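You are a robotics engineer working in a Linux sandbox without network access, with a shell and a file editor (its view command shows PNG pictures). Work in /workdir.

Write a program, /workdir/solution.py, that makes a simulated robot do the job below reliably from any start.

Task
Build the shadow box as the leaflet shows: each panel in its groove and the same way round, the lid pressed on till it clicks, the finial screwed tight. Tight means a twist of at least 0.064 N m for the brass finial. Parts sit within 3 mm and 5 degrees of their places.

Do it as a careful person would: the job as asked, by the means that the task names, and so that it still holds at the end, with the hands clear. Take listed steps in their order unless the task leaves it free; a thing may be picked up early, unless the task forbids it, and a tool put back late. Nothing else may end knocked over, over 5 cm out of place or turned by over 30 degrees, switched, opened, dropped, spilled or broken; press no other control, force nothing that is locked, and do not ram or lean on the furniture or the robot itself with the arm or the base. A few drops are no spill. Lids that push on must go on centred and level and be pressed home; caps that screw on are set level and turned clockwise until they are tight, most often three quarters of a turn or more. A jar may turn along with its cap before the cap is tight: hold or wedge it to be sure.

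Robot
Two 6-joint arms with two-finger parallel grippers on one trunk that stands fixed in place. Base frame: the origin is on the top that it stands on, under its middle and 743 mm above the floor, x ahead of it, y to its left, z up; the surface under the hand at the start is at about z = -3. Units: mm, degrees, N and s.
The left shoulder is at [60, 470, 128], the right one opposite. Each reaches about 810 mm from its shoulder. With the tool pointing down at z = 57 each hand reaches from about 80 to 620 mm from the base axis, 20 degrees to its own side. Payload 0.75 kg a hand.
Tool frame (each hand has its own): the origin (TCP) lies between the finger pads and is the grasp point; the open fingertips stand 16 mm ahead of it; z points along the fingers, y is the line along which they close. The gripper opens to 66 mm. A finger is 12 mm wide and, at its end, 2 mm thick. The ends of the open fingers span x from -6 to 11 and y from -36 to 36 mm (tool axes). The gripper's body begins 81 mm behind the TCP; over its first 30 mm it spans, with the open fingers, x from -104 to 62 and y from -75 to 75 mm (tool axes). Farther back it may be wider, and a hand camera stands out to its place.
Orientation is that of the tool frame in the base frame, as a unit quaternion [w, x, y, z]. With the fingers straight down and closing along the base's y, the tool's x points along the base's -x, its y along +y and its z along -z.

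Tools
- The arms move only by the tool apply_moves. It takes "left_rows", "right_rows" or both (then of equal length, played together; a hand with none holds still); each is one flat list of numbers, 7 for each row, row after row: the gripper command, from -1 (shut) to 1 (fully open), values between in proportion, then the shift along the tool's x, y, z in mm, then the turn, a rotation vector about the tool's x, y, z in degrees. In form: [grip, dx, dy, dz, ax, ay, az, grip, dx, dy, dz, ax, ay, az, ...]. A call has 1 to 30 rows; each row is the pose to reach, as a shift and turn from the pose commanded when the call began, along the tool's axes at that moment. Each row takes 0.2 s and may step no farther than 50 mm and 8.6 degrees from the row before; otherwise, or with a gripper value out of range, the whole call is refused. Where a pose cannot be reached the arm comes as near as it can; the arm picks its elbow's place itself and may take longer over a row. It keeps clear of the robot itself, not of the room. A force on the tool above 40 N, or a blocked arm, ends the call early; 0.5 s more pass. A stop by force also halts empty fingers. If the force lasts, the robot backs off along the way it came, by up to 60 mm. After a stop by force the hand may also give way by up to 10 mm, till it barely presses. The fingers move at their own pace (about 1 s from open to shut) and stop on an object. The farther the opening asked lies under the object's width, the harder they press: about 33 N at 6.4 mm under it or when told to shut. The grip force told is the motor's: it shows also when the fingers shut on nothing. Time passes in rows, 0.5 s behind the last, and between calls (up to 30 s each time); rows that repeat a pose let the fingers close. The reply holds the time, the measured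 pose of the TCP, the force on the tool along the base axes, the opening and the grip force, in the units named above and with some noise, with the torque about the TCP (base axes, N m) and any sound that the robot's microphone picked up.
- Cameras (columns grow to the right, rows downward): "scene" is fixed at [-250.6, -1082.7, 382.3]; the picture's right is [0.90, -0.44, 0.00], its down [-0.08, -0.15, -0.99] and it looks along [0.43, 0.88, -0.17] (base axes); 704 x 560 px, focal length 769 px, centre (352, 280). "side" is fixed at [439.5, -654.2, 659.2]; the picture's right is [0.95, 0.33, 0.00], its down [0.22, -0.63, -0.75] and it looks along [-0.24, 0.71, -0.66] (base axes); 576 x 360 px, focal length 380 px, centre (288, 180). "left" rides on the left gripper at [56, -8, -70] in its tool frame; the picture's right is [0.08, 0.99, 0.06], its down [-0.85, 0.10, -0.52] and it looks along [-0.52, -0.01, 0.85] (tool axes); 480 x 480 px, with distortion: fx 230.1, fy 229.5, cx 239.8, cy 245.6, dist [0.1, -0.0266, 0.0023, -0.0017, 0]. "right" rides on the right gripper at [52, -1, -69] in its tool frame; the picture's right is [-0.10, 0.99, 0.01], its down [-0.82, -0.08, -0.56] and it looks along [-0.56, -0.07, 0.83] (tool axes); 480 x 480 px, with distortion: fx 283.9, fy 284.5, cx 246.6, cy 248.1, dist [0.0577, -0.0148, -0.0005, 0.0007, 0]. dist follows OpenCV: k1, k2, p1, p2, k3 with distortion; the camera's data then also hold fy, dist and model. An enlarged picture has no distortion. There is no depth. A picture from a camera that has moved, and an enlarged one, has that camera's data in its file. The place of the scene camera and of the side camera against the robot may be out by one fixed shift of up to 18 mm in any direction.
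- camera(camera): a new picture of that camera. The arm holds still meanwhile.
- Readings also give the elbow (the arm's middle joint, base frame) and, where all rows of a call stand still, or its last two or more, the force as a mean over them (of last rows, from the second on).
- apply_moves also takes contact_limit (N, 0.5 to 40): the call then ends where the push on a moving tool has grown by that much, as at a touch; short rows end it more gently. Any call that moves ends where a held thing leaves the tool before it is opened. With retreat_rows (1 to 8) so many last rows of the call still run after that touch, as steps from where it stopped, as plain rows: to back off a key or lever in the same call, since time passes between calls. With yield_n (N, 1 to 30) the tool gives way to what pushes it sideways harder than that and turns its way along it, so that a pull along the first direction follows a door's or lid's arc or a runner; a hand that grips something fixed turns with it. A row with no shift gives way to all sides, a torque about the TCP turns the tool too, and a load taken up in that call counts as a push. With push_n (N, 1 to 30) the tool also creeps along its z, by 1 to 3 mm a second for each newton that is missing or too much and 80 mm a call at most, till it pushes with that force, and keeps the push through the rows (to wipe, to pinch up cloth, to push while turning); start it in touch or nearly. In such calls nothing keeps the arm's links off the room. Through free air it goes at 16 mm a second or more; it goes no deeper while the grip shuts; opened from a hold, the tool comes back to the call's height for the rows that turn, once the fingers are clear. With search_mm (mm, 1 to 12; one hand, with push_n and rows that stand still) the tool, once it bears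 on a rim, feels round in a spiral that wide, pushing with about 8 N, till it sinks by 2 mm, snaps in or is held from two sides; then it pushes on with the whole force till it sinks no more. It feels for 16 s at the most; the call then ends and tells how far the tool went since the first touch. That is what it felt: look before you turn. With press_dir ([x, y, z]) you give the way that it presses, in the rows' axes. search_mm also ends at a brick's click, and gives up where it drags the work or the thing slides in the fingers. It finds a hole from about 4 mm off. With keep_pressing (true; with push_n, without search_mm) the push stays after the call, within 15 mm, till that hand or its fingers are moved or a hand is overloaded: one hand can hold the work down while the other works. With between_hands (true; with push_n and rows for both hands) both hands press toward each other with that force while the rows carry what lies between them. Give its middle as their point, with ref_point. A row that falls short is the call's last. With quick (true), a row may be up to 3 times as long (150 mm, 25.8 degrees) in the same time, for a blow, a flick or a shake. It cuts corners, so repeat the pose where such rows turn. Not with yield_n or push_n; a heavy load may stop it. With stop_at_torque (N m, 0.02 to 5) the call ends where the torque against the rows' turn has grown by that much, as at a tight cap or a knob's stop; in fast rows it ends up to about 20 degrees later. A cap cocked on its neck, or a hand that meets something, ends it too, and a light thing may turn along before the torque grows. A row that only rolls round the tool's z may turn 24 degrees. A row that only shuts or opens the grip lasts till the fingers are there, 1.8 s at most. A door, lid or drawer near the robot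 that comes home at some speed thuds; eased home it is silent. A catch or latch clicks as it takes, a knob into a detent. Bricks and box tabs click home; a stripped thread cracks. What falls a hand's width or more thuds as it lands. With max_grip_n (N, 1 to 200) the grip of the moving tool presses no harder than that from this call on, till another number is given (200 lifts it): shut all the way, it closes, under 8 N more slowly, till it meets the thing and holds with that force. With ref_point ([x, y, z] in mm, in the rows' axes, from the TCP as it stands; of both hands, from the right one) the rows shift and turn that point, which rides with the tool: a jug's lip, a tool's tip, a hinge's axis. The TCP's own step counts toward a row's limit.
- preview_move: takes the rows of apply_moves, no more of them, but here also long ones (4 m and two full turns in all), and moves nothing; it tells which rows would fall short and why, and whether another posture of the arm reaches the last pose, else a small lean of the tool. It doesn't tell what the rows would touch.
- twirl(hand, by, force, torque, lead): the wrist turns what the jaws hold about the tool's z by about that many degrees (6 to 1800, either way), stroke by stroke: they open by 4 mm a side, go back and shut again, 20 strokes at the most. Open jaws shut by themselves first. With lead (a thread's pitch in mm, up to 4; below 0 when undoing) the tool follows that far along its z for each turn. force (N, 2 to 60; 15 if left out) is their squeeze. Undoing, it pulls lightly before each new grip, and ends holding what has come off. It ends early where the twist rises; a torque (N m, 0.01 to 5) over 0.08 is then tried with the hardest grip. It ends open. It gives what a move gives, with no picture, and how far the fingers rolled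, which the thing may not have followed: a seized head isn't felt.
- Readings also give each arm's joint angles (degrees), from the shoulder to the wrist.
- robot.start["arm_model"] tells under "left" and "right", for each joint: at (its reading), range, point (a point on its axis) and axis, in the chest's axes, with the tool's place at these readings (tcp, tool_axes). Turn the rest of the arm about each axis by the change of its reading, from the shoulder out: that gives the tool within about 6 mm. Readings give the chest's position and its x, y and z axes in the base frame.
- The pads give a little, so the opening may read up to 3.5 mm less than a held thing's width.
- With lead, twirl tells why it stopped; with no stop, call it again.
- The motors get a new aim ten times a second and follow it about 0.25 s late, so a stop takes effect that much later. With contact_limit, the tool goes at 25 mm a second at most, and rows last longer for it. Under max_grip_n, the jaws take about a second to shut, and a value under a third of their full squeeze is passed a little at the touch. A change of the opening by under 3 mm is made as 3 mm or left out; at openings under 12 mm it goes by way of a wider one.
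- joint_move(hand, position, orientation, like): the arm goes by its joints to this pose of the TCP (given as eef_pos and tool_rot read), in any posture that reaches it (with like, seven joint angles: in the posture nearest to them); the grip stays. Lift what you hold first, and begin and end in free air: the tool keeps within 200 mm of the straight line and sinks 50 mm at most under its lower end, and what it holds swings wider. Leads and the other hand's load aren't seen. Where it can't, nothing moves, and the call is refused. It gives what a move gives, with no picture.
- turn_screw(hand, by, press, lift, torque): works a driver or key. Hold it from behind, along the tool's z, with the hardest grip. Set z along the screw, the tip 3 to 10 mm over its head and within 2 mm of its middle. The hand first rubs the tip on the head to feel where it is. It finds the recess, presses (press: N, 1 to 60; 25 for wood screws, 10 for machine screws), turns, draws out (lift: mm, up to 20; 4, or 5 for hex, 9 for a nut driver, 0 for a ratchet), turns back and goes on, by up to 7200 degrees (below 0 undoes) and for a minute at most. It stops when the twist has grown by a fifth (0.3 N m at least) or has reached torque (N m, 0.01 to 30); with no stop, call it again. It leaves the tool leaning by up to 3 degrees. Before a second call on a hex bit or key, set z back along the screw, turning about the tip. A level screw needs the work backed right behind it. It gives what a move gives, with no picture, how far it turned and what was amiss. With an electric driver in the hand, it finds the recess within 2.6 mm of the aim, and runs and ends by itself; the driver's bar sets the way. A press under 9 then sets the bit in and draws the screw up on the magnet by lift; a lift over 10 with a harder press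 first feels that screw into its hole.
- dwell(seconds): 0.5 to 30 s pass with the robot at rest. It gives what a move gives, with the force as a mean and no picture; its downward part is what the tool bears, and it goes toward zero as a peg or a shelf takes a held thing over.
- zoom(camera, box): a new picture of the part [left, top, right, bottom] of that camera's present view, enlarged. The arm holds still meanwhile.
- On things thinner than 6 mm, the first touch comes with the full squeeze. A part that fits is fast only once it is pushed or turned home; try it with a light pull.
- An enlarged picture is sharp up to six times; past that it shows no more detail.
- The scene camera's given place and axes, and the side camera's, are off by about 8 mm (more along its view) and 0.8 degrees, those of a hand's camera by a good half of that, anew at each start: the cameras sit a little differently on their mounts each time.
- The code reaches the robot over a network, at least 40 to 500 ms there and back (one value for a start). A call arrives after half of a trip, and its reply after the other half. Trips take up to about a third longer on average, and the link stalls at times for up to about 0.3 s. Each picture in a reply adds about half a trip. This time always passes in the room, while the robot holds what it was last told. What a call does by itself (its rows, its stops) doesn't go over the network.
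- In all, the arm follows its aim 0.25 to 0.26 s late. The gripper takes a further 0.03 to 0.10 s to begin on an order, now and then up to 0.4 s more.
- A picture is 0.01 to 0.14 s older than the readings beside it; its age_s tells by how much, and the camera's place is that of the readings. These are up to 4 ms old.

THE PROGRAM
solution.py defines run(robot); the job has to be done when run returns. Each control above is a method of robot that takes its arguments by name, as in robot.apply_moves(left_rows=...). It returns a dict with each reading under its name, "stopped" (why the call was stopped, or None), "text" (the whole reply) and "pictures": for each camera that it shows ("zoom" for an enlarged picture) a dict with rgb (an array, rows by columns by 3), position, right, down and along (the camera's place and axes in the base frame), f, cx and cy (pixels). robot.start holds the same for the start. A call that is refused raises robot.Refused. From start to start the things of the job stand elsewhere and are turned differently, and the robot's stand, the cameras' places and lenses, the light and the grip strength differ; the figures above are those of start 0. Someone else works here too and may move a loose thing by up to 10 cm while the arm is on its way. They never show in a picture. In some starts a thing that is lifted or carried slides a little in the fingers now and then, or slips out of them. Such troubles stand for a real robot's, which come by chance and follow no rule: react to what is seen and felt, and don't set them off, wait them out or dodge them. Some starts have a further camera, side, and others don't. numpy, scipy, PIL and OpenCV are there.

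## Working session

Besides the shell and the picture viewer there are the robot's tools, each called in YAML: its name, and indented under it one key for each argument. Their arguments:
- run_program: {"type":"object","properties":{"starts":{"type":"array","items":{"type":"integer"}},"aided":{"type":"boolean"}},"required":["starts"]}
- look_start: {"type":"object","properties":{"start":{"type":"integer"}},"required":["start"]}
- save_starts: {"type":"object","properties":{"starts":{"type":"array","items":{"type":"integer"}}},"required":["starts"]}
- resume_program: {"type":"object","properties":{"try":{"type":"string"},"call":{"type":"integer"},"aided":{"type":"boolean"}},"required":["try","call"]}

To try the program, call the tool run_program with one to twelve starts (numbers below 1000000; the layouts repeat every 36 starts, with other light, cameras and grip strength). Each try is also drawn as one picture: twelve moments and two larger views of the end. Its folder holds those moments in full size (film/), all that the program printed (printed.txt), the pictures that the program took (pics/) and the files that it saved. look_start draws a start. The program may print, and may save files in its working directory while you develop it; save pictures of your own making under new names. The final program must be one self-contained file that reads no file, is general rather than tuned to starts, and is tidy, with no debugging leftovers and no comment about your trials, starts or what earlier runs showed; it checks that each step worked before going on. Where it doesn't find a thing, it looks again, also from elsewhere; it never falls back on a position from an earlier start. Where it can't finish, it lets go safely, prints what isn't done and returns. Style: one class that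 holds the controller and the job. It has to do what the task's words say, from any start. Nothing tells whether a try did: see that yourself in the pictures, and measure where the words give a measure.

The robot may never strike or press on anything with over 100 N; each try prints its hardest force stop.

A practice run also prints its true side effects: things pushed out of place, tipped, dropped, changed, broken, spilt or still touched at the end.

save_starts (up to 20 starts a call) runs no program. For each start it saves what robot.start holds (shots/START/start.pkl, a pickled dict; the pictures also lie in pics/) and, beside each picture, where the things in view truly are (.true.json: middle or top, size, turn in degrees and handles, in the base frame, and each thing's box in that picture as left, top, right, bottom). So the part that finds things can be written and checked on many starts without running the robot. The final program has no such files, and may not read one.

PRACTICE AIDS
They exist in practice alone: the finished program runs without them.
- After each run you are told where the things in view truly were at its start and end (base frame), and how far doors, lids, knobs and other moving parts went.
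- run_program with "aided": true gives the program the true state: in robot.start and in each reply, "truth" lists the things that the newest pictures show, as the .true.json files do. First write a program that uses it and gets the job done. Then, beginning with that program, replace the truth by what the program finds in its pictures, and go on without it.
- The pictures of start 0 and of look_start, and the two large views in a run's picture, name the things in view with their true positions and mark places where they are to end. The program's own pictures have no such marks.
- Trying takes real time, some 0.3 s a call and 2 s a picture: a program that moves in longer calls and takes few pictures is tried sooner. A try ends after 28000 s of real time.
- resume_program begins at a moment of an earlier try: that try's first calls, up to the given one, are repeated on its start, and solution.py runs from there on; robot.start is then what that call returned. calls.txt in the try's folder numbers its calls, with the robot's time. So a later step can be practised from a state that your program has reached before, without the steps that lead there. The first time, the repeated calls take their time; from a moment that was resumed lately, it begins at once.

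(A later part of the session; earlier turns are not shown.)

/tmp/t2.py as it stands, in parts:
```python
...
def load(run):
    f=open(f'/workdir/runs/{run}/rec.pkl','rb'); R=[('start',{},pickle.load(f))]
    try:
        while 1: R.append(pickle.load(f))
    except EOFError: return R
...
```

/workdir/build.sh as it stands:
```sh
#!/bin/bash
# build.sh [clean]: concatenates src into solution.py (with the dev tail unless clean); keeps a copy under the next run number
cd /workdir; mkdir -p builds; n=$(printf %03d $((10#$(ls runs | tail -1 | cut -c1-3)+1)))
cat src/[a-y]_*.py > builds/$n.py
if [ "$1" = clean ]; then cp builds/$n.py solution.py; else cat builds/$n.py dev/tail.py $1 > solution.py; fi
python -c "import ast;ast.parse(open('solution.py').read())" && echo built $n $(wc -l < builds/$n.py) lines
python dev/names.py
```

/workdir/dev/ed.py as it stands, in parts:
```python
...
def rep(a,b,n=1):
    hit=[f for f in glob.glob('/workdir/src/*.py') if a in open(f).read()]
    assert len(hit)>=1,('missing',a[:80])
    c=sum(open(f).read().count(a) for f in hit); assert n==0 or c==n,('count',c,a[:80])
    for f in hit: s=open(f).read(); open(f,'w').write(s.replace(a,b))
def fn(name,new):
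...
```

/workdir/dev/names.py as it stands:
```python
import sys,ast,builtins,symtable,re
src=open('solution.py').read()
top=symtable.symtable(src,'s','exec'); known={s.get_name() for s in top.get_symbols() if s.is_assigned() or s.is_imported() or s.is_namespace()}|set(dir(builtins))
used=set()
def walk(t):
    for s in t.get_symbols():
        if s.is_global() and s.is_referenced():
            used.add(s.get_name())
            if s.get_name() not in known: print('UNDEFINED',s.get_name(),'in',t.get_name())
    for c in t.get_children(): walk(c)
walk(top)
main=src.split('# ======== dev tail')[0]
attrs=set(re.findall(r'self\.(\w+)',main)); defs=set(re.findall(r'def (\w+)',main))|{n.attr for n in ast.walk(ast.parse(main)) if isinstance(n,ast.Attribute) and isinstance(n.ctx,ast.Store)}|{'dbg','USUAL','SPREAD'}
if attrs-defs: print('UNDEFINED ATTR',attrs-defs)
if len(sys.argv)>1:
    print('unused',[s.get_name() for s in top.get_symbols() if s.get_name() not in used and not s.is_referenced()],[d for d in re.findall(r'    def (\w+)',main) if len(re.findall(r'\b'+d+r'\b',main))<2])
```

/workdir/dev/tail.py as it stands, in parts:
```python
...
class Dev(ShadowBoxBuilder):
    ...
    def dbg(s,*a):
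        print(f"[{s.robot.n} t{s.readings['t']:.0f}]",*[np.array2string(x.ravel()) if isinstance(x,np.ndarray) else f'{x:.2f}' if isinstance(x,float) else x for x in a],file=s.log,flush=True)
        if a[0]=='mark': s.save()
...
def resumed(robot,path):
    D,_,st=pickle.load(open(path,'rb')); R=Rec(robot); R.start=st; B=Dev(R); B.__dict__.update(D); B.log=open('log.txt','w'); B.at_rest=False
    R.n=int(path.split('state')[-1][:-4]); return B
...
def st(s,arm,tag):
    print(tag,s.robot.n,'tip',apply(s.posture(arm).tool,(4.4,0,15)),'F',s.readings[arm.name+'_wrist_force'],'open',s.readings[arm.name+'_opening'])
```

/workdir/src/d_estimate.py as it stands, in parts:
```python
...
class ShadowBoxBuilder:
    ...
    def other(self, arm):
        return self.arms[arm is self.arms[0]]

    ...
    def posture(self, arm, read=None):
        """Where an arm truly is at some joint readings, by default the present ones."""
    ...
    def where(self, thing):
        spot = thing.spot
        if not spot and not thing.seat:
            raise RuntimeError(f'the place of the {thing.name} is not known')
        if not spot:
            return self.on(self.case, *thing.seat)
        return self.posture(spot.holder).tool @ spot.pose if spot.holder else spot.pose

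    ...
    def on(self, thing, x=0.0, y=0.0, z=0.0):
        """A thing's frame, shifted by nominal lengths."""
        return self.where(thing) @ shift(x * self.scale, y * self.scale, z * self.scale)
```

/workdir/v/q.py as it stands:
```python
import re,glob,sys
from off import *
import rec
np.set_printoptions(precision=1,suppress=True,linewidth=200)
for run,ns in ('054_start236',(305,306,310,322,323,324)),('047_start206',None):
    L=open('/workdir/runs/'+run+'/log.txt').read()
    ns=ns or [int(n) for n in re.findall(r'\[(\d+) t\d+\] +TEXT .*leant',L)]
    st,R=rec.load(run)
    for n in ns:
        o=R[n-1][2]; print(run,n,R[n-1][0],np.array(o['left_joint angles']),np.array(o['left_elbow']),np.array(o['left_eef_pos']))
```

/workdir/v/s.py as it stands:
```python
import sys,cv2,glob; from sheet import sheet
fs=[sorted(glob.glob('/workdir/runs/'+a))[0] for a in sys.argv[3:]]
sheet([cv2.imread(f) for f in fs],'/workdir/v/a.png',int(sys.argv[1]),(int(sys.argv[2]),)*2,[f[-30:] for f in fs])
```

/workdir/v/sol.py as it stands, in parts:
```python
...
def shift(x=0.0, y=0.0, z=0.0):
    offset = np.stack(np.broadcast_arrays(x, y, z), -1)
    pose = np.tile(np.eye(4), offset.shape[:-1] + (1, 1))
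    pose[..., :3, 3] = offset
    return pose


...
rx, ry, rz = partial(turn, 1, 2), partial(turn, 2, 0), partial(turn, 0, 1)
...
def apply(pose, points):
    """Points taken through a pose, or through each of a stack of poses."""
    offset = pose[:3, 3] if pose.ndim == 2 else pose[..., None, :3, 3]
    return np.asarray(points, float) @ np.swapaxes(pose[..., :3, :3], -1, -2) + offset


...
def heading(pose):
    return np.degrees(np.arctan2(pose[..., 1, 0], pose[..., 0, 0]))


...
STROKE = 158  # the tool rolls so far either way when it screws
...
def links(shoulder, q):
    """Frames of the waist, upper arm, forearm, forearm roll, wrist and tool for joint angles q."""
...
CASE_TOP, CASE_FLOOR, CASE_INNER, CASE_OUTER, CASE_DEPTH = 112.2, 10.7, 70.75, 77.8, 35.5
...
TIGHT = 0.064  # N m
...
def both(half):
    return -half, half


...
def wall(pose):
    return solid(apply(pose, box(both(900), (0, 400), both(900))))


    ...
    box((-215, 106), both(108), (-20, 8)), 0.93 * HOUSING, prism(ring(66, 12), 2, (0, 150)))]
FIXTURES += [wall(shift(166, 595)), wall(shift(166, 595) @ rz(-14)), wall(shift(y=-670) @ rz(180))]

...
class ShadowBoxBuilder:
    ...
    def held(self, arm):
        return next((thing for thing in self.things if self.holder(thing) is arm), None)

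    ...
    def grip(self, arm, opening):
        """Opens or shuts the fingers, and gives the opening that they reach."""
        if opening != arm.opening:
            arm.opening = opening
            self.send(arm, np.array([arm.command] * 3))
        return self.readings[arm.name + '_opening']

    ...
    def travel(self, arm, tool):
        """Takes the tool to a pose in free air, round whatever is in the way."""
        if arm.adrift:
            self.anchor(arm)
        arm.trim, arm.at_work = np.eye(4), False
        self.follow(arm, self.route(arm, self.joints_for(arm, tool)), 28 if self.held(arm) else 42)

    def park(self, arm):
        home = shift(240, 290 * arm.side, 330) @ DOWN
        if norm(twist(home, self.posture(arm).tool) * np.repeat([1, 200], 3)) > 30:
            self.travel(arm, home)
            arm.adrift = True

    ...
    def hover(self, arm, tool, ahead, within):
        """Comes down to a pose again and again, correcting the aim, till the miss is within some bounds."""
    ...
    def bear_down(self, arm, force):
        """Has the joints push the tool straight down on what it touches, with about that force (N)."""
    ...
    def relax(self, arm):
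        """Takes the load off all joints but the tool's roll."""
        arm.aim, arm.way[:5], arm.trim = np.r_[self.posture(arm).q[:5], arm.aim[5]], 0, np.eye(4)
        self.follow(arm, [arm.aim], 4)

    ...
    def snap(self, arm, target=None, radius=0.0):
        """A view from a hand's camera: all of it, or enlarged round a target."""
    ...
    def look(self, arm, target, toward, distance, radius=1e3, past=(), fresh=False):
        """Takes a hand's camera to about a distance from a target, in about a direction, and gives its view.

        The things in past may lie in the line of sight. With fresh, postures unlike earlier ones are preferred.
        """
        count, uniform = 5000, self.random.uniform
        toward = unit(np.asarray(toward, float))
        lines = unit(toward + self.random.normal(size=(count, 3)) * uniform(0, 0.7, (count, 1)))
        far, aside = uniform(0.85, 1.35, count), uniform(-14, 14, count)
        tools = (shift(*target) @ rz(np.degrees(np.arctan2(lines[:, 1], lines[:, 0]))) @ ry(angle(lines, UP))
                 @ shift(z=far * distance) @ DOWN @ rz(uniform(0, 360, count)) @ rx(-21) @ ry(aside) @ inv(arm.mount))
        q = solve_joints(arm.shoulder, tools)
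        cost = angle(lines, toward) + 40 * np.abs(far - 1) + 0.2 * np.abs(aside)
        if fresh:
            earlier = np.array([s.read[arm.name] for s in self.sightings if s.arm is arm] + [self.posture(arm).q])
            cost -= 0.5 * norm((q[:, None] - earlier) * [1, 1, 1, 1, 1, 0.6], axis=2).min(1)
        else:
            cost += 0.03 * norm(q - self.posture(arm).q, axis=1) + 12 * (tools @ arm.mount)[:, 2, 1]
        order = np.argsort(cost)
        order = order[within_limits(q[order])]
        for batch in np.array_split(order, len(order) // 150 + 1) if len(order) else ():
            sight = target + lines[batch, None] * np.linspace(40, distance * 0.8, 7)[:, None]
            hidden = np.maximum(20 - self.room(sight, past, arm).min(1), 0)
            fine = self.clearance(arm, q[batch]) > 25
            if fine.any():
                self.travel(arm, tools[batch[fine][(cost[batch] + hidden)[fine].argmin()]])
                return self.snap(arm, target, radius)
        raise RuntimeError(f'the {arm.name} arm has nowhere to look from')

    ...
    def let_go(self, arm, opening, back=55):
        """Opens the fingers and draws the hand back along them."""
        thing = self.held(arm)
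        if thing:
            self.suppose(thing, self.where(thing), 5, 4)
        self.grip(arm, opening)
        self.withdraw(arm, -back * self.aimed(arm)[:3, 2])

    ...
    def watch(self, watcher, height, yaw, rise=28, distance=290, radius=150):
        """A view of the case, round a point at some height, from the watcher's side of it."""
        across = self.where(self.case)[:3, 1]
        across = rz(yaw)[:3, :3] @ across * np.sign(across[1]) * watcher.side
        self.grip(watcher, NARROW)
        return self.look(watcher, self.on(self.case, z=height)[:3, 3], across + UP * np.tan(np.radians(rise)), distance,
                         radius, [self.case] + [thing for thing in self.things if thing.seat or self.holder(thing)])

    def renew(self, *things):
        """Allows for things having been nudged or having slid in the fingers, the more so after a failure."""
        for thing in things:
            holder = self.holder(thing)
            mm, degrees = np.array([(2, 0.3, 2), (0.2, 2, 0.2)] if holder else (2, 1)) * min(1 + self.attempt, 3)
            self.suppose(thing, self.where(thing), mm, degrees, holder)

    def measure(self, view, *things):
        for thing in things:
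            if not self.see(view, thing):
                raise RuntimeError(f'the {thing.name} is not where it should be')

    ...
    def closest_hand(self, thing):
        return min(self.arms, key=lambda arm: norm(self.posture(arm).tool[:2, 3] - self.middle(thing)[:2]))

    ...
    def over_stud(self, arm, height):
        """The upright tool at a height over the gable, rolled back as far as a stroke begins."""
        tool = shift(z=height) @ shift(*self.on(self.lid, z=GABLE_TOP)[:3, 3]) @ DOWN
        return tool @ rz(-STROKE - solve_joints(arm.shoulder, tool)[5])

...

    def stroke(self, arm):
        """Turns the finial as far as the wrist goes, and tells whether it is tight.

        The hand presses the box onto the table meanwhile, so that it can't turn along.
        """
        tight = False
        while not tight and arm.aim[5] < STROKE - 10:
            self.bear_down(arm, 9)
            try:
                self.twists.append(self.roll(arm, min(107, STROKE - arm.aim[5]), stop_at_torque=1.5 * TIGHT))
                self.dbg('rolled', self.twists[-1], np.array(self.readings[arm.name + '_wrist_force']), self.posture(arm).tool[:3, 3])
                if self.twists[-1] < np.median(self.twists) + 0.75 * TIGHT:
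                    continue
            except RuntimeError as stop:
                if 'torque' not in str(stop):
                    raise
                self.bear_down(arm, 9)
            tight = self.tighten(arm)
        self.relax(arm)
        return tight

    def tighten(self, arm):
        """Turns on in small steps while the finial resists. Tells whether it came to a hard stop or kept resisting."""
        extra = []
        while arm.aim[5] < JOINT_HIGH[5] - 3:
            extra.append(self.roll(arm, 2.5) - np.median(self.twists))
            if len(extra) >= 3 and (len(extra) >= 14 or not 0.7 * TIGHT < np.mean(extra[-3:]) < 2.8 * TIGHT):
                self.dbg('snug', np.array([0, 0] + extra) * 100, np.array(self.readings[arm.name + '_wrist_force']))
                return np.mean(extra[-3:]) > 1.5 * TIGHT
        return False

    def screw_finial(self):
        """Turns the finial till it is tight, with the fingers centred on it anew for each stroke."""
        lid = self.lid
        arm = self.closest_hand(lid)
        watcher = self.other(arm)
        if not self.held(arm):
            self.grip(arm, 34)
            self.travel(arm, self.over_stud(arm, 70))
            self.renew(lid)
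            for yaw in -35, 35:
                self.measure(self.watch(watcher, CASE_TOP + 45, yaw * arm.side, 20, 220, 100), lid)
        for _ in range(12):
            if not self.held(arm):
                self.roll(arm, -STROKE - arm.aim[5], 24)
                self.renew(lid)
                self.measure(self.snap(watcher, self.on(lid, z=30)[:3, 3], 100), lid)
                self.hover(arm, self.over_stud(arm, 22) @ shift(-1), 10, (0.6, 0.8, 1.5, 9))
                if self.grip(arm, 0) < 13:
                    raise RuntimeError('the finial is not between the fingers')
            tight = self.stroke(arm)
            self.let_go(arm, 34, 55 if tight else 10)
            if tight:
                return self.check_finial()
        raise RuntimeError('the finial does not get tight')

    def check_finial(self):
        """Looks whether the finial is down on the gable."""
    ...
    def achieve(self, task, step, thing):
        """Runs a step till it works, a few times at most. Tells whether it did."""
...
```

View /workdir/v/a.png

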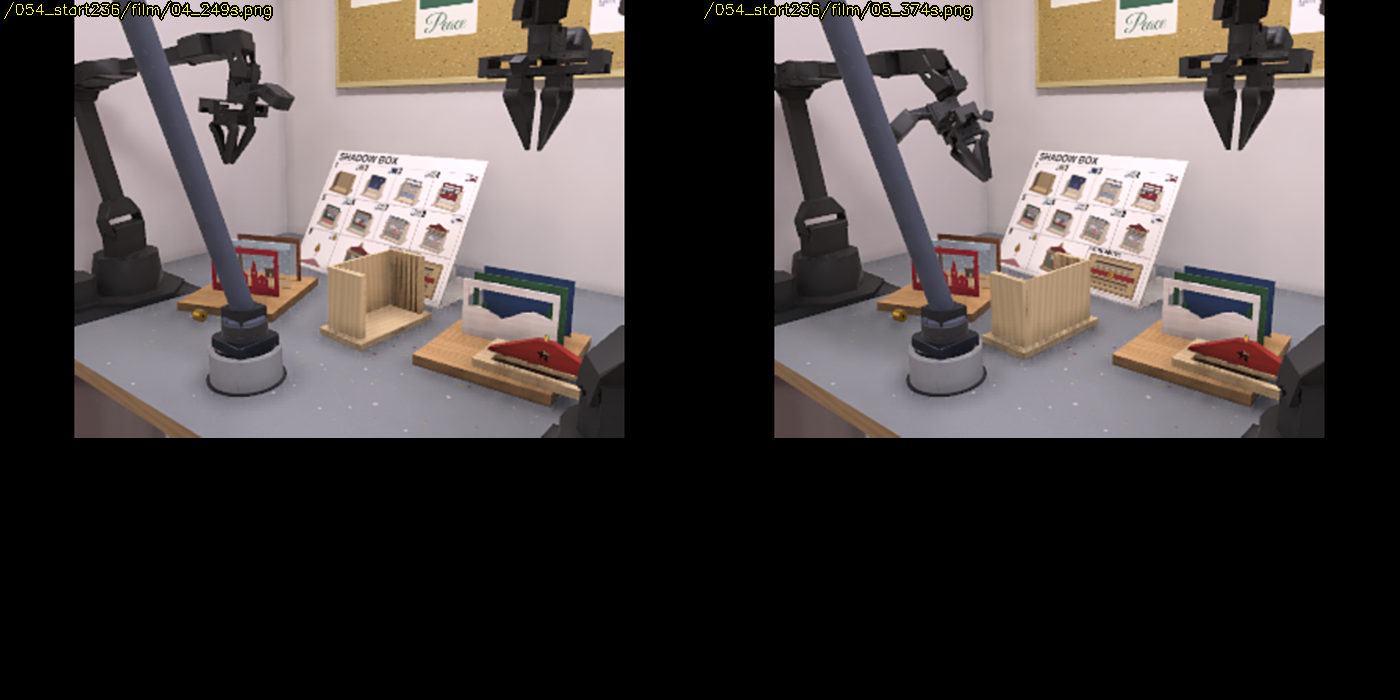

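```bash
cd /workdir && sed -i 's/(305,306,310,322,323,324)/(303,306,310,322,323,324)/' v/q.py && cat >> v/q.py <<'E'
# extreme elbow positions in all runs
import os
for d in sorted(glob.glob('/workdir/runs/054*'))+sorted(glob.glob('/workdir/runs/04[79]*')):
    run=os.path.basename(d); st,R=rec.load(run)
    E=np.array([o['left_elbow']+[o['left_joint angles'][0],o['left_joint angles'][1]] for _,_,o in R if isinstance(o,dict) and 'left_elbow' in o])
    F=np.array([o['right_elbow']+[o['right_joint angles'][1]] for _,_,o in R if isinstance(o,dict) and 'left_elbow' in o])
    print(run,E[E[:,1].argmax()],E[E[:,3].argmin()],F[F[:,1].argmin()])
E
./py v/q.py
```

```text
054_start236 303 apply_moves [ 19.9   0.    0.  117.5  74.4  82.2  57.4] [116.1 450.2 428. ] [301.1 180.2 229.9]
054_start236 306 apply_moves [ 23.1 -35.4   0.  155.   93.5  61.   38.5] [-54.8 518.9 407. ] [198.9 221.5 220. ]
054_start236 310 apply_moves [ 23.1 -35.4   0.  155.2  93.5  61.   38.4] [-54.8 518.9 407. ] [198.4 221.8 219.1]
054_start236 322 apply_moves [ 23.1 -35.4   0.  155.2  93.5  61.   38.4] [-54.8 518.9 407. ] [198.4 221.8 219.1]
054_start236 323 apply_moves [ 27.1 -31.9   0.  146.3  81.   59.6  50.9] [-36.1 519.2 413.9] [201.5 206.5 223.4]
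054_start236 324 apply_moves [ 27.1 -31.9   0.  146.4  81.1  59.6  50.9] [-36.1 519.2 413.9] [201.4 206.5 223.6]
047_start206 302 apply_moves [ 39.4 -15.1   0.  120.3  51.1  65.1  66.8] [ 44.1 483.1 433. ] [218.2 158.1 222.9]
054_start228 [ 45.9 503.9 431.9  67.7 -18. ] [-57.2 460.1 410.1  -5.  -33.9] [ 107.  -567.1  414.1  -31.9]
054_start229 [-16.1 507.  421.9  26.1 -27.3] [-96.1 417.  385.9 -18.7 -43.8] [ 115.  -573.   410.9  -33.6]
054_start230 [-99.  520.3 385.   17.6 -44.2] [  4.9 464.2 429.   -5.8 -21.7] [ 112.1 -567.   413.1  -32.4]
054_start231 [ 26.1 514.  429.1  51.9 -21.7] [ 17.1 466.9 430.9  -4.2 -19.3] [ -51.1 -573.   394.1  -40.9]
054_start232 [ 38.9 510.1 430.2  62.1 -19.8] [ -0.1 467.9 428.   -2.3 -22.5] [ 104.9 -563.   416.   -30.9]
054_start233 [-76.9 523.3 396.1  21.3 -39.9] [-23.2 460.  422.   -7.1 -27. ] [ 115.  -568.1  413.1  -32.7]
054_start234 [ 46.1 503.1 432.1  67.7 -18. ] [-38.  452.1 417.  -10.5 -30.2] [  95.1 -564.   416.8  -30.3]
054_start235 [ 15.1 505.9 428.   38.3 -22.1] [-22.8 457.1 422.2  -8.7 -27.2] [ 119.  -573.   409.8  -34.1]
054_start236 [-87.1 520.1 392.   18.9 -41.7] [-53.1 454.  412.   -8.  -33. ] [ 123.8 -574.1  409.   -34.7]
054_start237 [-40.  513.1 414.   23.4 -32. ] [ 51.  470.1 434.   -3.  -13. ] [ -33.1 -574.8  400.1  -38.5]
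054_start238 [-70.9 523.  399.1  22.1 -38.9] [-85.8 457.2 396.9  -4.9 -39.8] [ 107.  -572.1  413.1  -32.7]
054_start239 [-40.9 517.  412.9  24.8 -32.6] [ 17.1 468.9 431.   -1.7 -19.4] [  94.1 -572.1  414.   -31.8]
047_start204 [ 47.1 502.  431.8  67.6 -17.8] [-54.  464.1 411.9  -2.8 -33.1] [ 117.8 -568.8  412.1  -33.2]
047_start205 [-13.1 512.  422.   30.3 -27.2] [224.1 440.  385.1  10.3  21.8] [ 146.9 -579.1  400.   -38.3]
047_start206 [-37.9 517.  414.   25.7 -32.1] [-73.1 464.8 403.3  -2.1 -37.1] [ 100.  -560.   417.9  -29.9]
047_start207 [-54.  511.  409.1  19.9 -34.5] [-103.9  434.8  384.1  -11.9  -44.4] [ 106.9 -570.2  413.   -32.3]
047_start208 [-42.1 512.8 413.   22.8 -32.3] [  7.  472.9 429.    3.4 -21.3] [ 108.1 -573.   412.   -33.1]
047_start209 [-15.3 509.9 421.9  27.8 -27.3] [155.1 461.  419.    5.5   7. ] [ 140.  -577.   402.9  -37.1]
047_start210 [  6.8 508.1 427.1  35.8 -23.5] [-50.  465.  414.1  -2.5 -32.2] [ 111.  -570.1  413.1  -32.7]
047_start211 [ 32.  509.9 430.1  54.5 -20.5] [-85.  433.  395.2 -14.2 -40.6] [ 111.1 -568.   413.   -32.4]
047_start212 [ 21.8 502.9 429.9  41.1 -20.6] [237.  442.  376.    9.1  24.6] [  96.  -569.8  415.   -31.5]
047_start213 [ 10.1 507.1 428.1  36.3 -22.9] [-100.9  484.   387.9    5.1  -43.1] [  98.9 -564.   416.9  -30.6]
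047_start214 [-66.1 517.  403.   20.6 -37.3] [-26.9 470.  421.    0.1 -27.8] [ 108.8 -566.   414.8  -31.7]
047_start215 [ 21.  502.9 430.   40.3 -20.9] [-58.1 464.1 410.   -2.8 -34. ] [ 109.  -567.9  412.9  -32.3]
049_start216 [ -3.  509.8 424.9  32.3 -25.3] [-11.1 478.1 425.    6.  -24.8] [ 131.  -581.1  404.1  -36.7]
049_start217 [-93.  520.  388.1  17.9 -43. ] [-71.9 439.  401.9 -13.2 -37.6] [ 101.9 -574.1  412.9  -32.7]
049_start218 [ 22.1 502.  430.   40.4 -20.5] [115.9 447.  428.   22.8   0.2] [ 131.1 -575.   406.   -35.7]
049_start219 [ 22.9 508.8 428.9  46.4 -21.3] [-22.9 473.1 421.9   2.3 -27. ] [ 120.  -572.   409.8  -34. ]
049_start220 [-81.9 517.9 395.   18.7 -40.5] [-62.  456.7 408.1  -6.3 -34.9] [  19.  -578.1  411.   -33.4]
049_start221 [-55.1 514.2 408.   21.1 -35. ] [ -2.  468.1 426.8  -1.7 -23. ] [ -16.  -579.1  403.1  -37.1]
049_start222 [ 19.  503.9 429.   39.8 -21.4] [-91.  443.1 393.  -10.1 -41.2] [ 105.  -562.1  416.   -30.8]
049_start223 [  8.9 507.1 426.9  36.1 -23. ] [-48.1 468.  413.9  -1.  -31.9] [ 114.9 -571.9  411.   -33.4]
049_start224 [-73.  512.  400.   17.6 -38.5] [184.9 462.2 406.9   3.7  12.9] [ 128.  -575.   407.   -35.4]
049_start225 [-11.9 507.  423.   27.6 -26.5] [-48.9 480.  414.    5.3 -32.1] [ 108.1 -572.1  412.1  -32.9]
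049_start226 [ 51.2 544.9 424.   82.9 -25.6] [119.1 453.  428.2  16.3   0.3] [ 104.9 -570.8  412.8  -32.5]
049_start227 [-51.8 516.9 409.   23.  -34.6] [-12.3 465.9 425.2  -3.  -24.8] [ 184.9 -579.   385.1  -44.1]
```

```bash
cd /workdir && cat > v/q2.py <<'E'
import re,glob,sys,os
from off import *
import rec
np.set_printoptions(precision=0,suppress=True,linewidth=200)
rows=[]
for d in sorted(glob.glob('/workdir/runs/054*'))+sorted(glob.glob('/workdir/runs/04[79]*')):
    run=os.path.basename(d); st,R=rec.load(run)
    Q=np.array([o['left_joint angles'] for _,_,o in R if isinstance(o,dict) and 'left_elbow' in o])[:,[0,1,3,4,5,6]]
    C=apply(links(np.array([60,470,128]),Q)[1],[[0,0,300]])[:,0]
    k=(C@[-0.1,1,0]).argmax()
    p=st['pictures']['scene']; a=np.array(p['along'])
    rows.append((np.degrees(np.arctan2(a[1],a[0])),run,np.array(p['position']),C[k],round((C@[-0.1,1,0]).max()),Q[:,2].max()))
for r in sorted(rows,key=lambda r:r[0]): print(f'{r[0]:.1f}',*r[1:])
E
./py v/q2.py
```

```text
32.2 047_start204 [-677. -626.  620.] [101. 638. 373.] 628 153.3
32.4 047_start214 [-725. -685.  705.] [ 91. 626. 382.] 617 153.8
37.5 049_start221 [-893. -888.  813.] [108. 677. 339.] 667 146.6
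38.7 049_start225 [-332. -536.  441.] [138. 654. 352.] 640 153.9
38.8 047_start208 [-433. -629.  493.] [114. 626. 378.] 615 160.7
40.3 049_start223 [-395. -478.  500.] [107. 640. 371.] 629 153.3
40.4 049_start217 [-644. -722.  525.] [130. 645. 362.] 632 158.8
42.0 054_start236 [-408. -559.  355.] [105. 640. 371.] 629 156.3
42.6 047_start213 [-424. -577.  306.] [159. 626. 364.] 610 158.4
42.7 047_start210 [-573. -763.  633.] [103. 610. 390.] 600 145.2
43.1 054_start238 [-364. -560.  466.] [162. 655. 341.] 639 153.8
43.2 047_start209 [-307. -537.  482.] [100. 640. 372.] 630 146.9
46.6 049_start227 [-366. -592.  483.] [108. 633. 375.] 622 153.6
49.4 049_start218 [-337. -727.  562.] [133. 648. 358.] 634 153.5
50.6 047_start205 [-253. -593.  409.] [100. 638. 373.] 628 152.3
51.1 049_start222 [-297. -628.  469.] [108. 637. 373.] 626 154.3
51.1 049_start224 [-224. -606.  451.] [115. 638. 370.] 626 152.8
54.3 049_start220 [-229. -688.  458.] [105. 637. 373.] 627 147.9
56.9 047_start215 [-246. -650.  431.] [103. 609. 390.] 599 154.7
56.9 047_start206 [-218. -638.  491.] [120. 644. 365.] 632 152.8
60.4 054_start237 [-100. -836.  338.] [102. 612. 389.] 602 146.3
63.1 049_start216 [-106. -756.  385.] [102. 635. 375.] 624 159.4
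83.3 054_start234 [ 194. -780.  453.] [110. 614. 386.] 603 154.3
91.4 054_start230 [  248. -1165.   440.] [113. 639. 370.] 628 154.8
92.0 054_start228 [ 298. -809.  351.] [110. 640. 370.] 629 158.6
92.8 047_start212 [  376. -1114.   368.] [108. 622. 382.] 611 154.3
94.0 049_start226 [ 202. -773.  423.] [134. 636. 366.] 623 152.3
96.7 049_start219 [ 313. -811.  406.] [104. 637. 373.] 627 155.8
99.6 054_start239 [ 396. -793.  383.] [105. 629. 378.] 619 155.6
101.9 054_start232 [ 363. -872.  505.] [138. 628. 371.] 614 153.3
102.7 054_start235 [ 342. -740.  537.] [101. 653. 362.] 643 157.3
103.8 047_start207 [ 321. -720.  454.] [112. 624. 380.] 613 161.5
105.6 054_start229 [ 417. -696.  428.] [ 56. 655. 364.] 649 156.2
107.1 054_start231 [ 484. -703.  412.] [108. 635. 374.] 625 148.5
107.7 054_start233 [ 448. -771.  372.] [101. 641. 371.] 631 160.4
112.8 047_start211 [ 498. -752.  449.] [105. 638. 373.] 627 153.7
```

```bash
cd /workdir && sed -i 's/\[:,\[0,1,3,4,5,6\]\]/[:,[0,1,3,4,5,6]]*[-1,1,1,1,1,1]/; s/key=lambda r:r\[0\]/key=lambda r:-r[4]/' v/q2.py && ./py v/q2.py | head -16; ./py v/s.py 3 520 054_start236/film/07_794s.png 047_start206/film/$(ls runs/047_start206/film | sed -n 7p) 054_start233/film/$(ls runs/054_start233/film | sed -n 7p)
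```

```text
94.0 049_start226 [ 202. -773.  423.] [ 44. 599. 399.] 594 152.3
101.9 054_start232 [ 363. -872.  505.] [ 12. 560. 410.] 559 153.3
107.1 054_start231 [ 484. -703.  412.] [ -8. 558. 407.] 558 148.5
112.8 047_start211 [ 498. -752.  449.] [ -1. 556. 409.] 556 153.7
92.0 054_start228 [ 298. -809.  351.] [ 25. 556. 413.] 554 158.6
83.3 054_start234 [ 194. -780.  453.] [ 25. 556. 413.] 553 154.3
42.0 054_start236 [-408. -559.  355.] [ 25. 556. 413.] 553 156.3
50.6 047_start205 [-253. -593.  409.] [ 25. 555. 413.] 553 152.3
56.9 047_start206 [-218. -638.  491.] [ 25. 556. 413.] 553 152.8
103.8 047_start207 [ 321. -720.  454.] [ 25. 555. 413.] 553 161.5
38.8 047_start208 [-433. -629.  493.] [ 25. 556. 413.] 553 160.7
32.4 047_start214 [-725. -685.  705.] [ 25. 555. 413.] 553 153.8
63.1 049_start216 [-106. -756.  385.] [ 25. 555. 413.] 553 159.4
38.7 049_start225 [-332. -536.  441.] [ 25. 555. 413.] 553 153.9
46.6 049_start227 [-366. -592.  483.] [ 25. 555. 413.] 553 153.6
105.6 054_start229 [ 417. -696.  428.] [ 25. 555. 414.] 552 156.2
```

View /workdir/v/a.png

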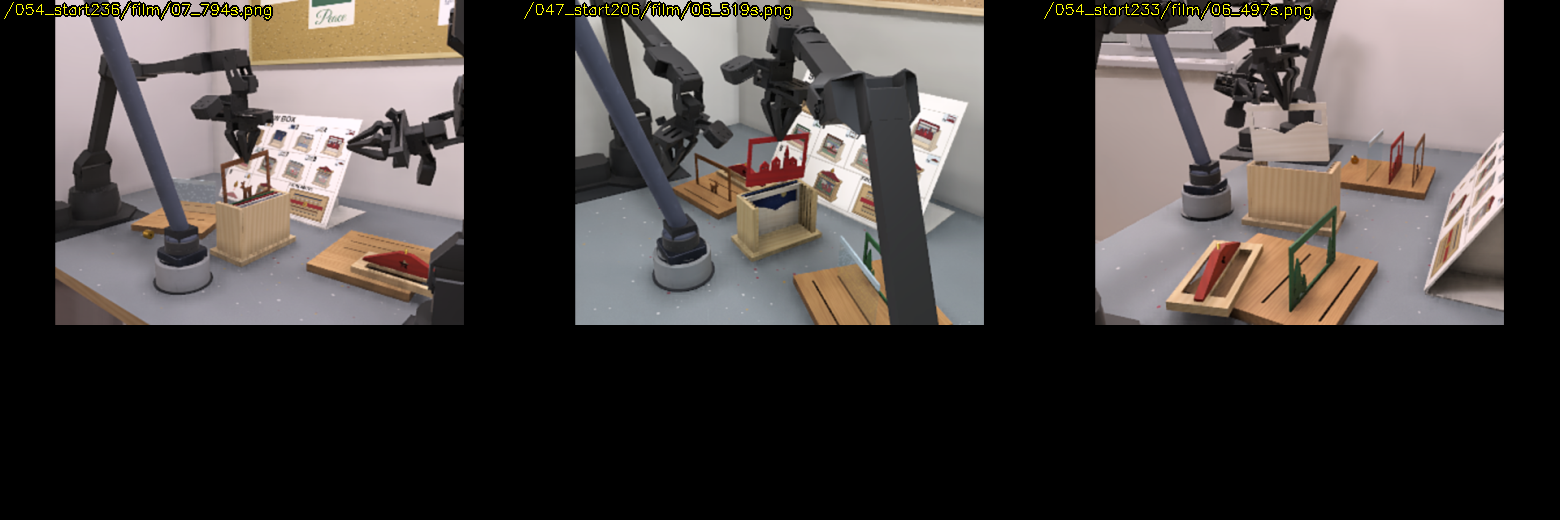

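```bash
cd /workdir && cat dev/ed.py && cat > v/e.py <<'E'
from ed import *
rep("FIXTURES += [wall(shift(166, 595)), wall(shift(166, 595) @ rz(-14)), wall(shift(y=-670) @ rz(180))]",
    "FIXTURES += [wall(shift(x, y) @ rz(yaw)) for x, y, yaw in ((50, 595, 9), (0, 595, 0), (166, 595, -14), (0, -670, 180))]")
rep("""                return self.snap(arm, target, radius)
        raise RuntimeError(f'the {arm.name} arm has nowhere""","""                if 'leant' not in self.readings['text']:
                    return self.snap(arm, target, radius)
                self.park(arm)
        raise RuntimeError(f'the {arm.name} arm has nowhere""")
fn('stroke','''    def stroke(self, arm):
        """Turns the finial as far as the wrist goes, and tells whether it resisted before that.

        The hand presses the box onto the table meanwhile, so that it can't turn along.
        """
        while arm.aim[5] < STROKE - 10:
            self.bear_down(arm, 9)
            try:
                self.twists.append(self.roll(arm, min(107, STROKE - arm.aim[5]), stop_at_torque=1.5 * TIGHT))
            except RuntimeError as stop:
                if 'torque' in str(stop):
                    return True
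                raise
            self.dbg('rolled', self.twists[-1], np.array(self.readings[arm.name + '_wrist_force']), self.posture(arm).tool[:3, 3])
            if self.twists[-1] > np.median(self.twists) + TIGHT:
                return True
        return False
''')
fn('tighten','''    def tighten(self, arm):
        """Turns on in small steps while the finial resists. Tells whether it stopped hard or held the twist throughout."""
        self.bear_down(arm, 9)
        extra = []
        while len(extra) < 4 or len(extra) < 15 and 0.6 * TIGHT < np.mean(extra[-3:]) < 2.8 * TIGHT:
            extra.append(self.roll(arm, 2.5) - np.median(self.twists or 0))
        self.dbg('snug', np.array([0, 0] + extra) * 100, np.array(self.readings[arm.name + '_wrist_force']))
        return np.mean(extra[-3:]) > 2.8 * TIGHT or len(extra) > 10 and np.median(extra) > 1.2 * TIGHT

    def regrip_finial(self, arm, beside):
        """Centres the open fingers on the stud and shuts them. With beside, they begin on either side of the gable."""
        lid = self.lid
        roll = beside * ((heading(inv(self.where(lid)) @ self.over_stud(arm, 0)) - 18) % 180)
        self.roll(arm, roll - STROKE - arm.aim[5], 24)
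        self.renew(lid)
        self.measure(self.snap(self.other(arm), self.on(lid, z=30)[:3, 3], 100), lid)
        self.hover(arm, self.over_stud(arm, 23) @ rz(roll) @ shift(-1), 10, (0.6, 0.8, 1.5, 9))
        if self.grip(arm, 0) < 13:
            raise RuntimeError('the finial is not between the fingers')
''')
fn('screw_finial','''    def screw_finial(self):
        """Turns the finial stroke by stroke till it resists, then tightens it with a new grip that can't catch the gable."""
        lid = self.lid
        arm, resisted = self.closest_hand(lid), False
        if not self.held(arm):
            self.grip(arm, 34)
            self.travel(arm, self.over_stud(arm, 70))
            self.renew(lid)
            for yaw in both(35 * arm.side):
                self.measure(self.watch(self.other(arm), CASE_TOP + 45, yaw, 20, 220, 100), lid)
        for _ in range(16):
            if not self.held(arm):
                self.regrip_finial(arm, resisted)
            tight = resisted and self.tighten(arm)
            resisted = tight or self.stroke(arm)
            self.relax(arm)
            self.let_go(arm, 34, 55 if tight else 10)
            if tight:
                return self.check_finial()
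        raise RuntimeError('the finial does not get tight')
''')
E
./py v/e.py && grep -n "twists" src/*.py | head && sed -n 1,110p src/d_estimate.py
```

```text
import glob,re
def rep(a,b,n=1):
    hit=[f for f in glob.glob('/workdir/src/*.py') if a in open(f).read()]
    assert len(hit)>=1,('missing',a[:80])
    c=sum(open(f).read().count(a) for f in hit); assert n==0 or c==n,('count',c,a[:80])
    for f in hit: s=open(f).read(); open(f,'w').write(s.replace(a,b))
def fn(name,new):
    "replace a def (top level or method) by new text"
    for f in sorted(glob.glob('/workdir/src/[a-y]*.py')):
        s=open(f).read(); m=re.search(r'^( {0,4})def '+name+r'\(.*\n(?:(?:\1 .*)?\n)*',s,re.M)
        if m:
            old=m.group(0); tail=old[len(old.rstrip('\n')):]
            open(f,'w').write(s.replace(old,new.strip('\n')+tail if new else '')); return
    raise Exception('missing '+name)
src/a_geometry.py:7:Lengths are in mm and poses are 4 x 4 matrices. Angles are in degrees, except in twists
src/d_estimate.py:18:        self.twists = [0.05]  # what the wrist reads while the finial runs freely
src/h_top.py:176:                self.twists.append(self.roll(arm, min(107, STROKE - arm.aim[5]), stop_at_torque=1.5 * TIGHT))
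src/h_top.py:181:            self.dbg('rolled', self.twists[-1], np.array(self.readings[arm.name + '_wrist_force']), self.posture(arm).tool[:3, 3])
src/h_top.py:182:            if self.twists[-1] > np.median(self.twists) + TIGHT:
src/h_top.py:191:            extra.append(self.roll(arm, 2.5) - np.median(self.twists or 0))
# ---------------------------------------------------------------------------------------- the job


class ShadowBoxBuilder:
    """The controller and the job. A step that fails raises RuntimeError and is tried again."""

    # Unknown in each arm: six joint offsets, the give of two wrist joints, the twist of the camera's mount.
    ARM_SPREAD = np.r_[[2.0] * 6, 0.5, 0.5, [3.0] * 3, [0.008] * 3]
    ARM_USUAL = np.r_[[0.0] * 6, 0.7, 0.7, [0.0] * 6]
    # The kit's scale and the table's height come first.
    SPREAD = np.r_[0.05, 6.0, ARM_SPREAD, ARM_SPREAD]
    USUAL = np.r_[1.0, -3.0, ARM_USUAL, ARM_USUAL]

    def __init__(self, robot):
        self.robot, self.readings = robot, robot.start
        self.random = np.random.default_rng(0)
        self.at_rest, self.clicks, self.attempt = False, 0, 0
        self.twists = [0.05]  # what the wrist reads while the finial runs freely
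        self.arms = []
        for index, (name, side) in enumerate(SIDES.items()):
            arm = Record(name=name, side=side, shoulder=np.array([60.3, 470 * side, 128.1]), opening=66.0, tone=None,
                         errors=slice(2 + 14 * index, 16 + 14 * index), way=np.zeros(6), trim=np.eye(4),
                         adrift=True, at_work=False)
            picture = robot.start['pictures'][name]
            camera = shift(*picture['position'])
            camera[:3, :3] = Rotation.from_matrix(np.c_[picture['right'], picture['down'], picture['along']]).as_matrix()
            arm.command = self.read_tool(arm)
            arm.mount = inv(arm.command) @ camera
            arm.aim = solve_joints(arm.shoulder, arm.command)
            self.arms.append(arm)
        self.case = self.new_thing('case', case_shape(), rough=4, flat=True, mistakable=[rz(180)])
        self.leaflet = self.new_thing('leaflet', leaflet_shape(), flat=True, scaled=False, least=0.55)
        self.leaflet.middle *= 0.3  # its lower part is what the cameras mostly see
        self.boards = [self.new_thing(name + ' board', [solid(box(both(95), both(105), (0, 16)), OAK)], flat=True,
                                      mistakable=[rz(90), shift(y=20), shift(y=-20)], least=0.55)
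                       for name in SIDES]
        self.panels = [self.new_thing(name, shape, bounds=PANELS['sky panel'][0].corners, least=0.5)
                       for name, shape in PANELS.items()]
        for panel, groove in zip(self.panels, GROOVES):
            panel.groove = groove
        self.pane = self.panels[-1]
        self.lid = self.new_thing('lid', lid_shape())
        self.finial = self.new_thing('finial', finial_shape())
        self.things = [self.case, self.leaflet, *self.boards, *self.panels, self.lid, self.finial]
        self.forget()

    def forget(self):
        """Begins all estimates anew."""
        self.unknowns, self.covariance = self.USUAL.copy(), np.diag(self.SPREAD ** 2)
        self.spots, self.sightings, self.survey = [], [], []
        self.unexplored = [solid(box((-100, 700), both(450), (0, 115)))]
        self.walls = [solid(box((410, 700), both(450), (0, 270))), wall(shift(520) @ rz(-90))]
        for thing in self.things:
            thing.spot = None

    @staticmethod
    def new_thing(name, solids, rough=None, bounds=None, flat=False, scaled=True, mistakable=(), least=0.58):
        """Its first few solids (rough) make its outline. A flat thing stands level on the table.

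        It can be mistaken for itself in some other poses, and counts as seen when a least share of its edges shows.
        Its spot is the estimate of its pose. It may wait in a board's slot; once it is built in, it has a seat in the
        case's frame.
        """
        corners = np.vstack([part.corners for part in solids]) if bounds is None else bounds
        low, high = corners.min(0), corners.max(0)
        hull = solid(corners[ConvexHull(corners).vertices], solids[0].paint)
        return Record(name=name, solids=solids, rough=solids[:rough], hull=hull, middle=(low + high) / 2,
                      skin=wire([hull], 25), radius=norm(high - low) / 2,
                      flat=flat, scaled=scaled, mistakable=mistakable, least=least, spot=None, seat=None,
                      slot=None, taken=None, last=[])

    # ------------------------------------------------------------------------------------ estimates

    @property
    def scale(self):
        return self.unknowns[0]

    @property
    def table(self):
        return self.unknowns[1]

    def other(self, arm):
        return self.arms[arm is self.arms[0]]

    def read_tool(self, arm):
        pose = shift(*self.readings[arm.name + '_eef_pos'])
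        pose[:3, :3] = Rotation.from_quat(np.roll(self.readings[arm.name + '_tool_rot'], -1)).as_matrix()
        return pose

    def read_joints(self):
        return {arm.name: solve_joints(arm.shoulder, self.read_tool(arm)) for arm in self.arms}

    def joint_errors(self, arm, torques):
        errors = self.unknowns[arm.errors]
        return errors[:6] + np.r_[0, 0, 0, errors[6:8], 0] * torques

    def posture(self, arm, read=None):
        """Where an arm truly is at some joint readings, by default the present ones."""
        q = (read or self.read_joints())[arm.name]
        torques = weight_torques(links(arm.shoulder, q))
        q = q + self.joint_errors(arm, torques)
        frames = links(arm.shoulder, q)
        return Record(q=q, frames=frames, torques=torques, tool=frames[5],
                      camera=frames[5] @ nudge(arm.mount, self.unknowns[arm.errors][8:]))

    def size(self, thing):
        return self.scale if thing.scaled else 1.0

    def where(self, thing):
        spot = thing.spot
```

```bash
cd /workdir && sed -i 's/self.twists or 0/self.twists/' src/h_top.py && grep -H "left the tool" runs/0[234]*/printed.txt runs/054*/printed.txt | sed 's/stopped in row//; s/: the held.*//; s/printed.txt//' | cut -c6-100; cat dev/tail.py; cat dev/x_drops.py
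```

```text
020_start24/:ERR stopped:  11 (right hand)
026_start109/:stopped:  4 (left hand)
026_start109/: 4 (left hand)
028_start109/:stopped:  4 (left hand)
030_start121/:press the lid on:  7 (right hand)
030_start122/:fit the forest panel:  8 (right hand)
030_start124/:fit the sky panel:  10 (left hand)
030_start127/:set the finial on:  8 (left hand)
030_start131/:fit the sky panel:  7 (left hand)
030_start131/:fit the clear pane:  9 (right hand)
042_start169/:fit the hills panel:  19 (left hand)
042_start172/:fit the sky panel:  8 (left hand)
042_start172/:fit the forest panel:  10 (left hand)
042_start173/:fit the hills panel:  4 (right hand)
042_start173/:fit the stag panel:  14 (left hand)
042_start177/:fit the sky panel:  6 (left hand)
042_start177/:fit the sky panel:  4 (left hand)
047_start208/:fit the sky panel:  14 (left hand)
047_start211/:fit the clear pane:  13 (left hand)
047_start212/:fit the forest panel:  1 (right hand)
047_start212/:fit the clear pane:  10 (right hand)
047_start214/:fit the forest panel:  19 (right hand)
049_start217/:fit the hills panel:  12 (left hand)
049_start217/:set the finial on:  7 (left hand)
049_start217/:set the finial on:  14 (left hand)
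049_start221/:fit the hills panel:  10 (right hand)
049_start221/:press the lid on:  12 (right hand)
049_start224/:bring the case within reach:  4 (left hand)
049_start224/:fit the hills panel:  10 (left hand)
049_start225/:fit the village panel:  10 (left hand)
049_start227/:fit the hills panel:  5 (right hand)
049_start227/:fit the hills panel:  5 (right hand)
049_start227/:set the finial on:  9 (left hand)
054_start229/:fit the sky panel:  20 (left hand)
054_start231/:set the finial on:  9 (left hand)
054_start236/:set the finial on:  12 (left hand)
054_start236/:set the finial on:  9 (left hand)
054_start239/:screw the finial tight:  2 (left hand)


# ======== dev tail
import pickle, time, os, sys, traceback
np.set_printoptions(suppress=True,precision=1,linewidth=220)
cv2.setNumThreads(1)
class Rec:
    def __init__(s,r): s.r=r; s.start=r.start; s.Refused=r.Refused; s.f=open('rec.pkl','wb'); pickle.dump(r.start,s.f); s.n=0; s.last=r.start
    def __getattr__(s,name):
        def f(**kw):
            try: out=getattr(s.r,name)(**kw)
            except s.Refused as e: pickle.dump((name,kw,str(e)),s.f); raise
            s.n+=1; o=dict(out); o['pictures']={k:{**p,'rgb':cv2.imencode('.png',p['rgb'])[1]} for k,p in (out.get('pictures') or {}).items()}
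            pickle.dump((name,kw,o),s.f); s.f.flush(); s.last=out; return out
        return f
class Dev(ShadowBoxBuilder):
    nv=0; draw_all=False; out='.'
    def dbg(s,*a):
        print(f"[{s.robot.n} t{s.readings['t']:.0f}]",*[np.array2string(x.ravel()) if isinstance(x,np.ndarray) else f'{x:.2f}' if isinstance(x,float) else x for x in a],file=s.log,flush=True)
        if a[0]=='mark': s.save()
    def save(s):
        pickle.dump(({k:v for k,v in s.__dict__.items() if k not in('robot','log','survey','lastfit','out')},None,s.robot.start),open(f'{s.out}/state{s.robot.n}.pkl','wb'))
    def make_view(s,arm,p):
        v=super().make_view(arm,p); v.rgb=p['rgb']; s.nv+=1; v.id=s.robot.n
        for t in s.robot.last.get('truth') or []: s.truth[t['name']]=t
        return v
    def fit(s,*a,**k):
        s.lastfit=super().fit(*a,**k); return s.lastfit
    def overlay(s,v,t,pose,tag=''):
        im=v.rgb[:,:,::-1].copy(); P=s.placing(t,pose); c=visible_edges(v,t.solids,P,s.screens(v,t),6)
        for p,bd in zip(project(v,apply(P,c.points))[0],c.border): cv2.circle(im,tuple((p*8).astype(int).tolist()),7,(255,0,255) if bd else (255,0,0),-1,cv2.LINE_AA,3)
        cv2.imwrite(f'{s.out}/o{v.id:03d}_{t.name.split()[0]}{tag}.jpg',im)
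    def see(s,v,t):
        before=s.expectation(v.arm,v.read,t.spot)[0]; ok=super().see(v,t); f=s.lastfit
        s.dbg('  see' if ok else '  MISS',v.id,v.arm.name[0],t.name,f.share,f.count,twist(s.expectation(v.arm,v.read,t.spot)[0],before)*[1,1,1,57,57,57],*(['misfit',s.sightings[-1].misfit] if ok else []))
        if s.draw_all or not ok: s.overlay(v,t,f.pose,'' if ok else '_x')
        if f.share>.5:
            u=np.random.default_rng(1).integers(0,480,(3000,2)); d,p,_=cast(v,u*1.,[(t.solids,s.placing(t,f.pose))]); k=(p>=0)&(d<cast(v,u*1.,s.screens(v,t))[0])
            pickle.dump((t.name,v.id,f.share,p[k][:40],v.features[u[k,1],u[k,0]][:40]),open(s.out+'/col.pkl','ab'))
        if t.spot.holder and 'pane' in t.name:
            X,Z=np.meshgrid(np.arange(-75,75,.25),np.arange(5,-105,-.25)); u=project(v,apply(s.placing(t,f.pose),np.stack([X,0*X,Z],-1)))[0]
            cv2.imwrite(f'{s.out}/r{v.id:03d}_{t.name.split()[0]}.jpg',cv2.remap(v.rgb[:,:,::-1],u.astype(np.float32),None,cv2.INTER_CUBIC))
        return ok
    def miss(s,*a):
        m=super().miss(*a); s.trims.append(m); return m
    trims=[]
    def approach(s,*a,**k):
        s.trims=[]; r=super().approach(*a,**k); s.dbg('  approach',*s.trims); return r
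    def hover(s,*a,**k):
        s.trims=[]; r=super().hover(*a,**k); s.dbg('  hover',*s.trims); return r
    def call(s,control,arm,**kw):
        try: super().call(control,arm,**kw)
        finally:
            x=[l for l in s.readings.get('text','').split('\n') if l and not l.startswith(('t:','head','left_','right_','chest','left joints','right joints','stops so'))]
            if x: s.dbg('  TEXT',x)
    def grip(s,arm,o):
        r=super().grip(arm,o)
        if o==0: s.dbg('  grip',r)
        return r
    def locate_panel(s,p,V):
        ok=super().locate_panel(p,V); t=s.truth.get(p.name,{})
        s.dbg('located',*([s.middle(p),lean(s.where(p))] if ok else [ok]),'true',t.get('centre'),t.get('tilt')); return ok
def traced(name):
    f=getattr(ShadowBoxBuilder,name)
    def g(s,*a,**k):
        s.dbg('>',name,*[x.name for x in a if hasattr(x,'name')],'cpu',int(time.process_time()),'scale',f'{s.scale:.4f}')
        if name in ('place_case','fit_panel','fit_lid','fit_finial','recover'): s.save()
        try: return f(s,*a,**k)
        except RuntimeError as e: s.dbg('FAIL',name,str(e)); raise
    setattr(Dev,name,g)
for n in 'calibrate find_parts check_lid check_finial clear_hands find find_panels find_again pick place_case fit_panel fit_lid fit_finial stand_finial screw_finial recover drag examine hand_over take_panel'.split():
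    if hasattr(ShadowBoxBuilder,n): traced(n)
def run(robot):
    B=Dev(Rec(robot)); B.log=open('log.txt','w'); B.truth={}
    try: B.run()
    except RuntimeError as e: print('ERR',e)
    finally: B.dbg('END cpu',int(time.process_time()))
def resumed(robot,path):
    D,_,st=pickle.load(open(path,'rb')); R=Rec(robot); R.start=st; B=Dev(R); B.__dict__.update(D); B.log=open('log.txt','w'); B.at_rest=False
    R.n=int(path.split('state')[-1][:-4]); return B
def tr(s,*names):
    r=s.robot.camera(camera='scene')
    for t in r.get('truth') or []:
        if any(n in t['name'] for n in names): print('   TRUE',t['name'],t['centre'],t['yaw'],t['tilt'],t['foot_top_z'])
def st(s,arm,tag):
    print(tag,s.robot.n,'tip',apply(s.posture(arm).tool,(4.4,0,15)),'F',s.readings[arm.name+'_wrist_force'],'open',s.readings[arm.name+'_opening'])

# ======== dev: lets panels fall at random moments
DROPS={}
_send=ShadowBoxBuilder.send
def dropping(s,arm,poses,**o):
    t=s.held(arm)
    if t is None or t.name not in DROPS or arm.opening: return _send(s,arm,poses,**o)
    k=DROPS[t.name]
    if k>=len(poses):
        DROPS[t.name]-=len(poses); return _send(s,arm,poses,**o)
    del DROPS[t.name]
    batch=poses[np.minimum(np.arange(k+2),len(poses)-1)]; 
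    if len(batch)>28: _send(s,arm,batch[:-20]); batch=batch[-20:]
    steps=inv(arm.command)@batch; g=np.full(len(batch),-1.); g[-2:]=-.7
    rows=np.c_[g,steps[:,:3,3],Rotation.from_matrix(steps[:,:3,:3]).as_rotvec(degrees=True)]
    s.robot.apply_moves(**{arm.name+'_rows':rows.ravel().tolist()}); arm.command=batch[-1]
    s.readings=s.robot.apply_moves(**{arm.name+'_rows':[-1.,0,0,0,0,0,0]*2}); s.at_rest=False
    q=solve_joints(arm.shoulder,arm.command); arm.aim=2*q-s.order(arm,q); arm.trim=np.eye(4)
    s.dbg('DROP',t.name,s.middle(t),s.readings[arm.name+'_opening'])
    if s.readings[arm.name+'_opening']>.5: raise RuntimeError('dev: caught again')
    raise RuntimeError('dev drop')
def plan_drops(robot):
    g=np.random.default_rng(int(abs(sum(robot.start['left_wrist_force'])*1000+robot.start['left_eef_pos'][0]*10)))
    for n in PANELS: DROPS[n]=int(g.integers(6,13) if g.random()<.4 else g.integers(13,42))
Dev.send=dropping
def run(robot):
    s=Dev(Rec(robot)); s.log=open('log.txt','w'); s.truth={}; plan_drops(robot)
    import builtins; pr=builtins.print
    globals()['print']=lambda *a,**k: None if not k and 'dev drop' in str(a) else pr(*a,**k)
    s.run()
```

```bash
cd /workdir && ls runs/054_start239/state* | tr '\n' ' ' | sed 's#runs/054_start239/##g'; cat > dev/x.py <<'E'

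def run(robot):
    import glob
    def key(p):
        D=pickle.load(open(p,'rb'))[0]; return abs(D['readings']['t']-robot.start['t'])
    path=min(['/workdir/runs/054_start234/state561.pkl']+glob.glob('/workdir/runs/054_start239/state6*.pkl'),key=key)
    B=resumed(robot,path); B.attempt=0
    print(B.achieve('screw',B.screw_finial,B.finial))
E
./build.sh dev/x.py
```

```text
state134.pkl state156.pkl state201.pkl state244.pkl state285.pkl state329.pkl state371.pkl state417.pkl state456.pkl state563.pkl state566.pkl state579.pkl state584.pkl state740.pkl built 055 2053 lines
```

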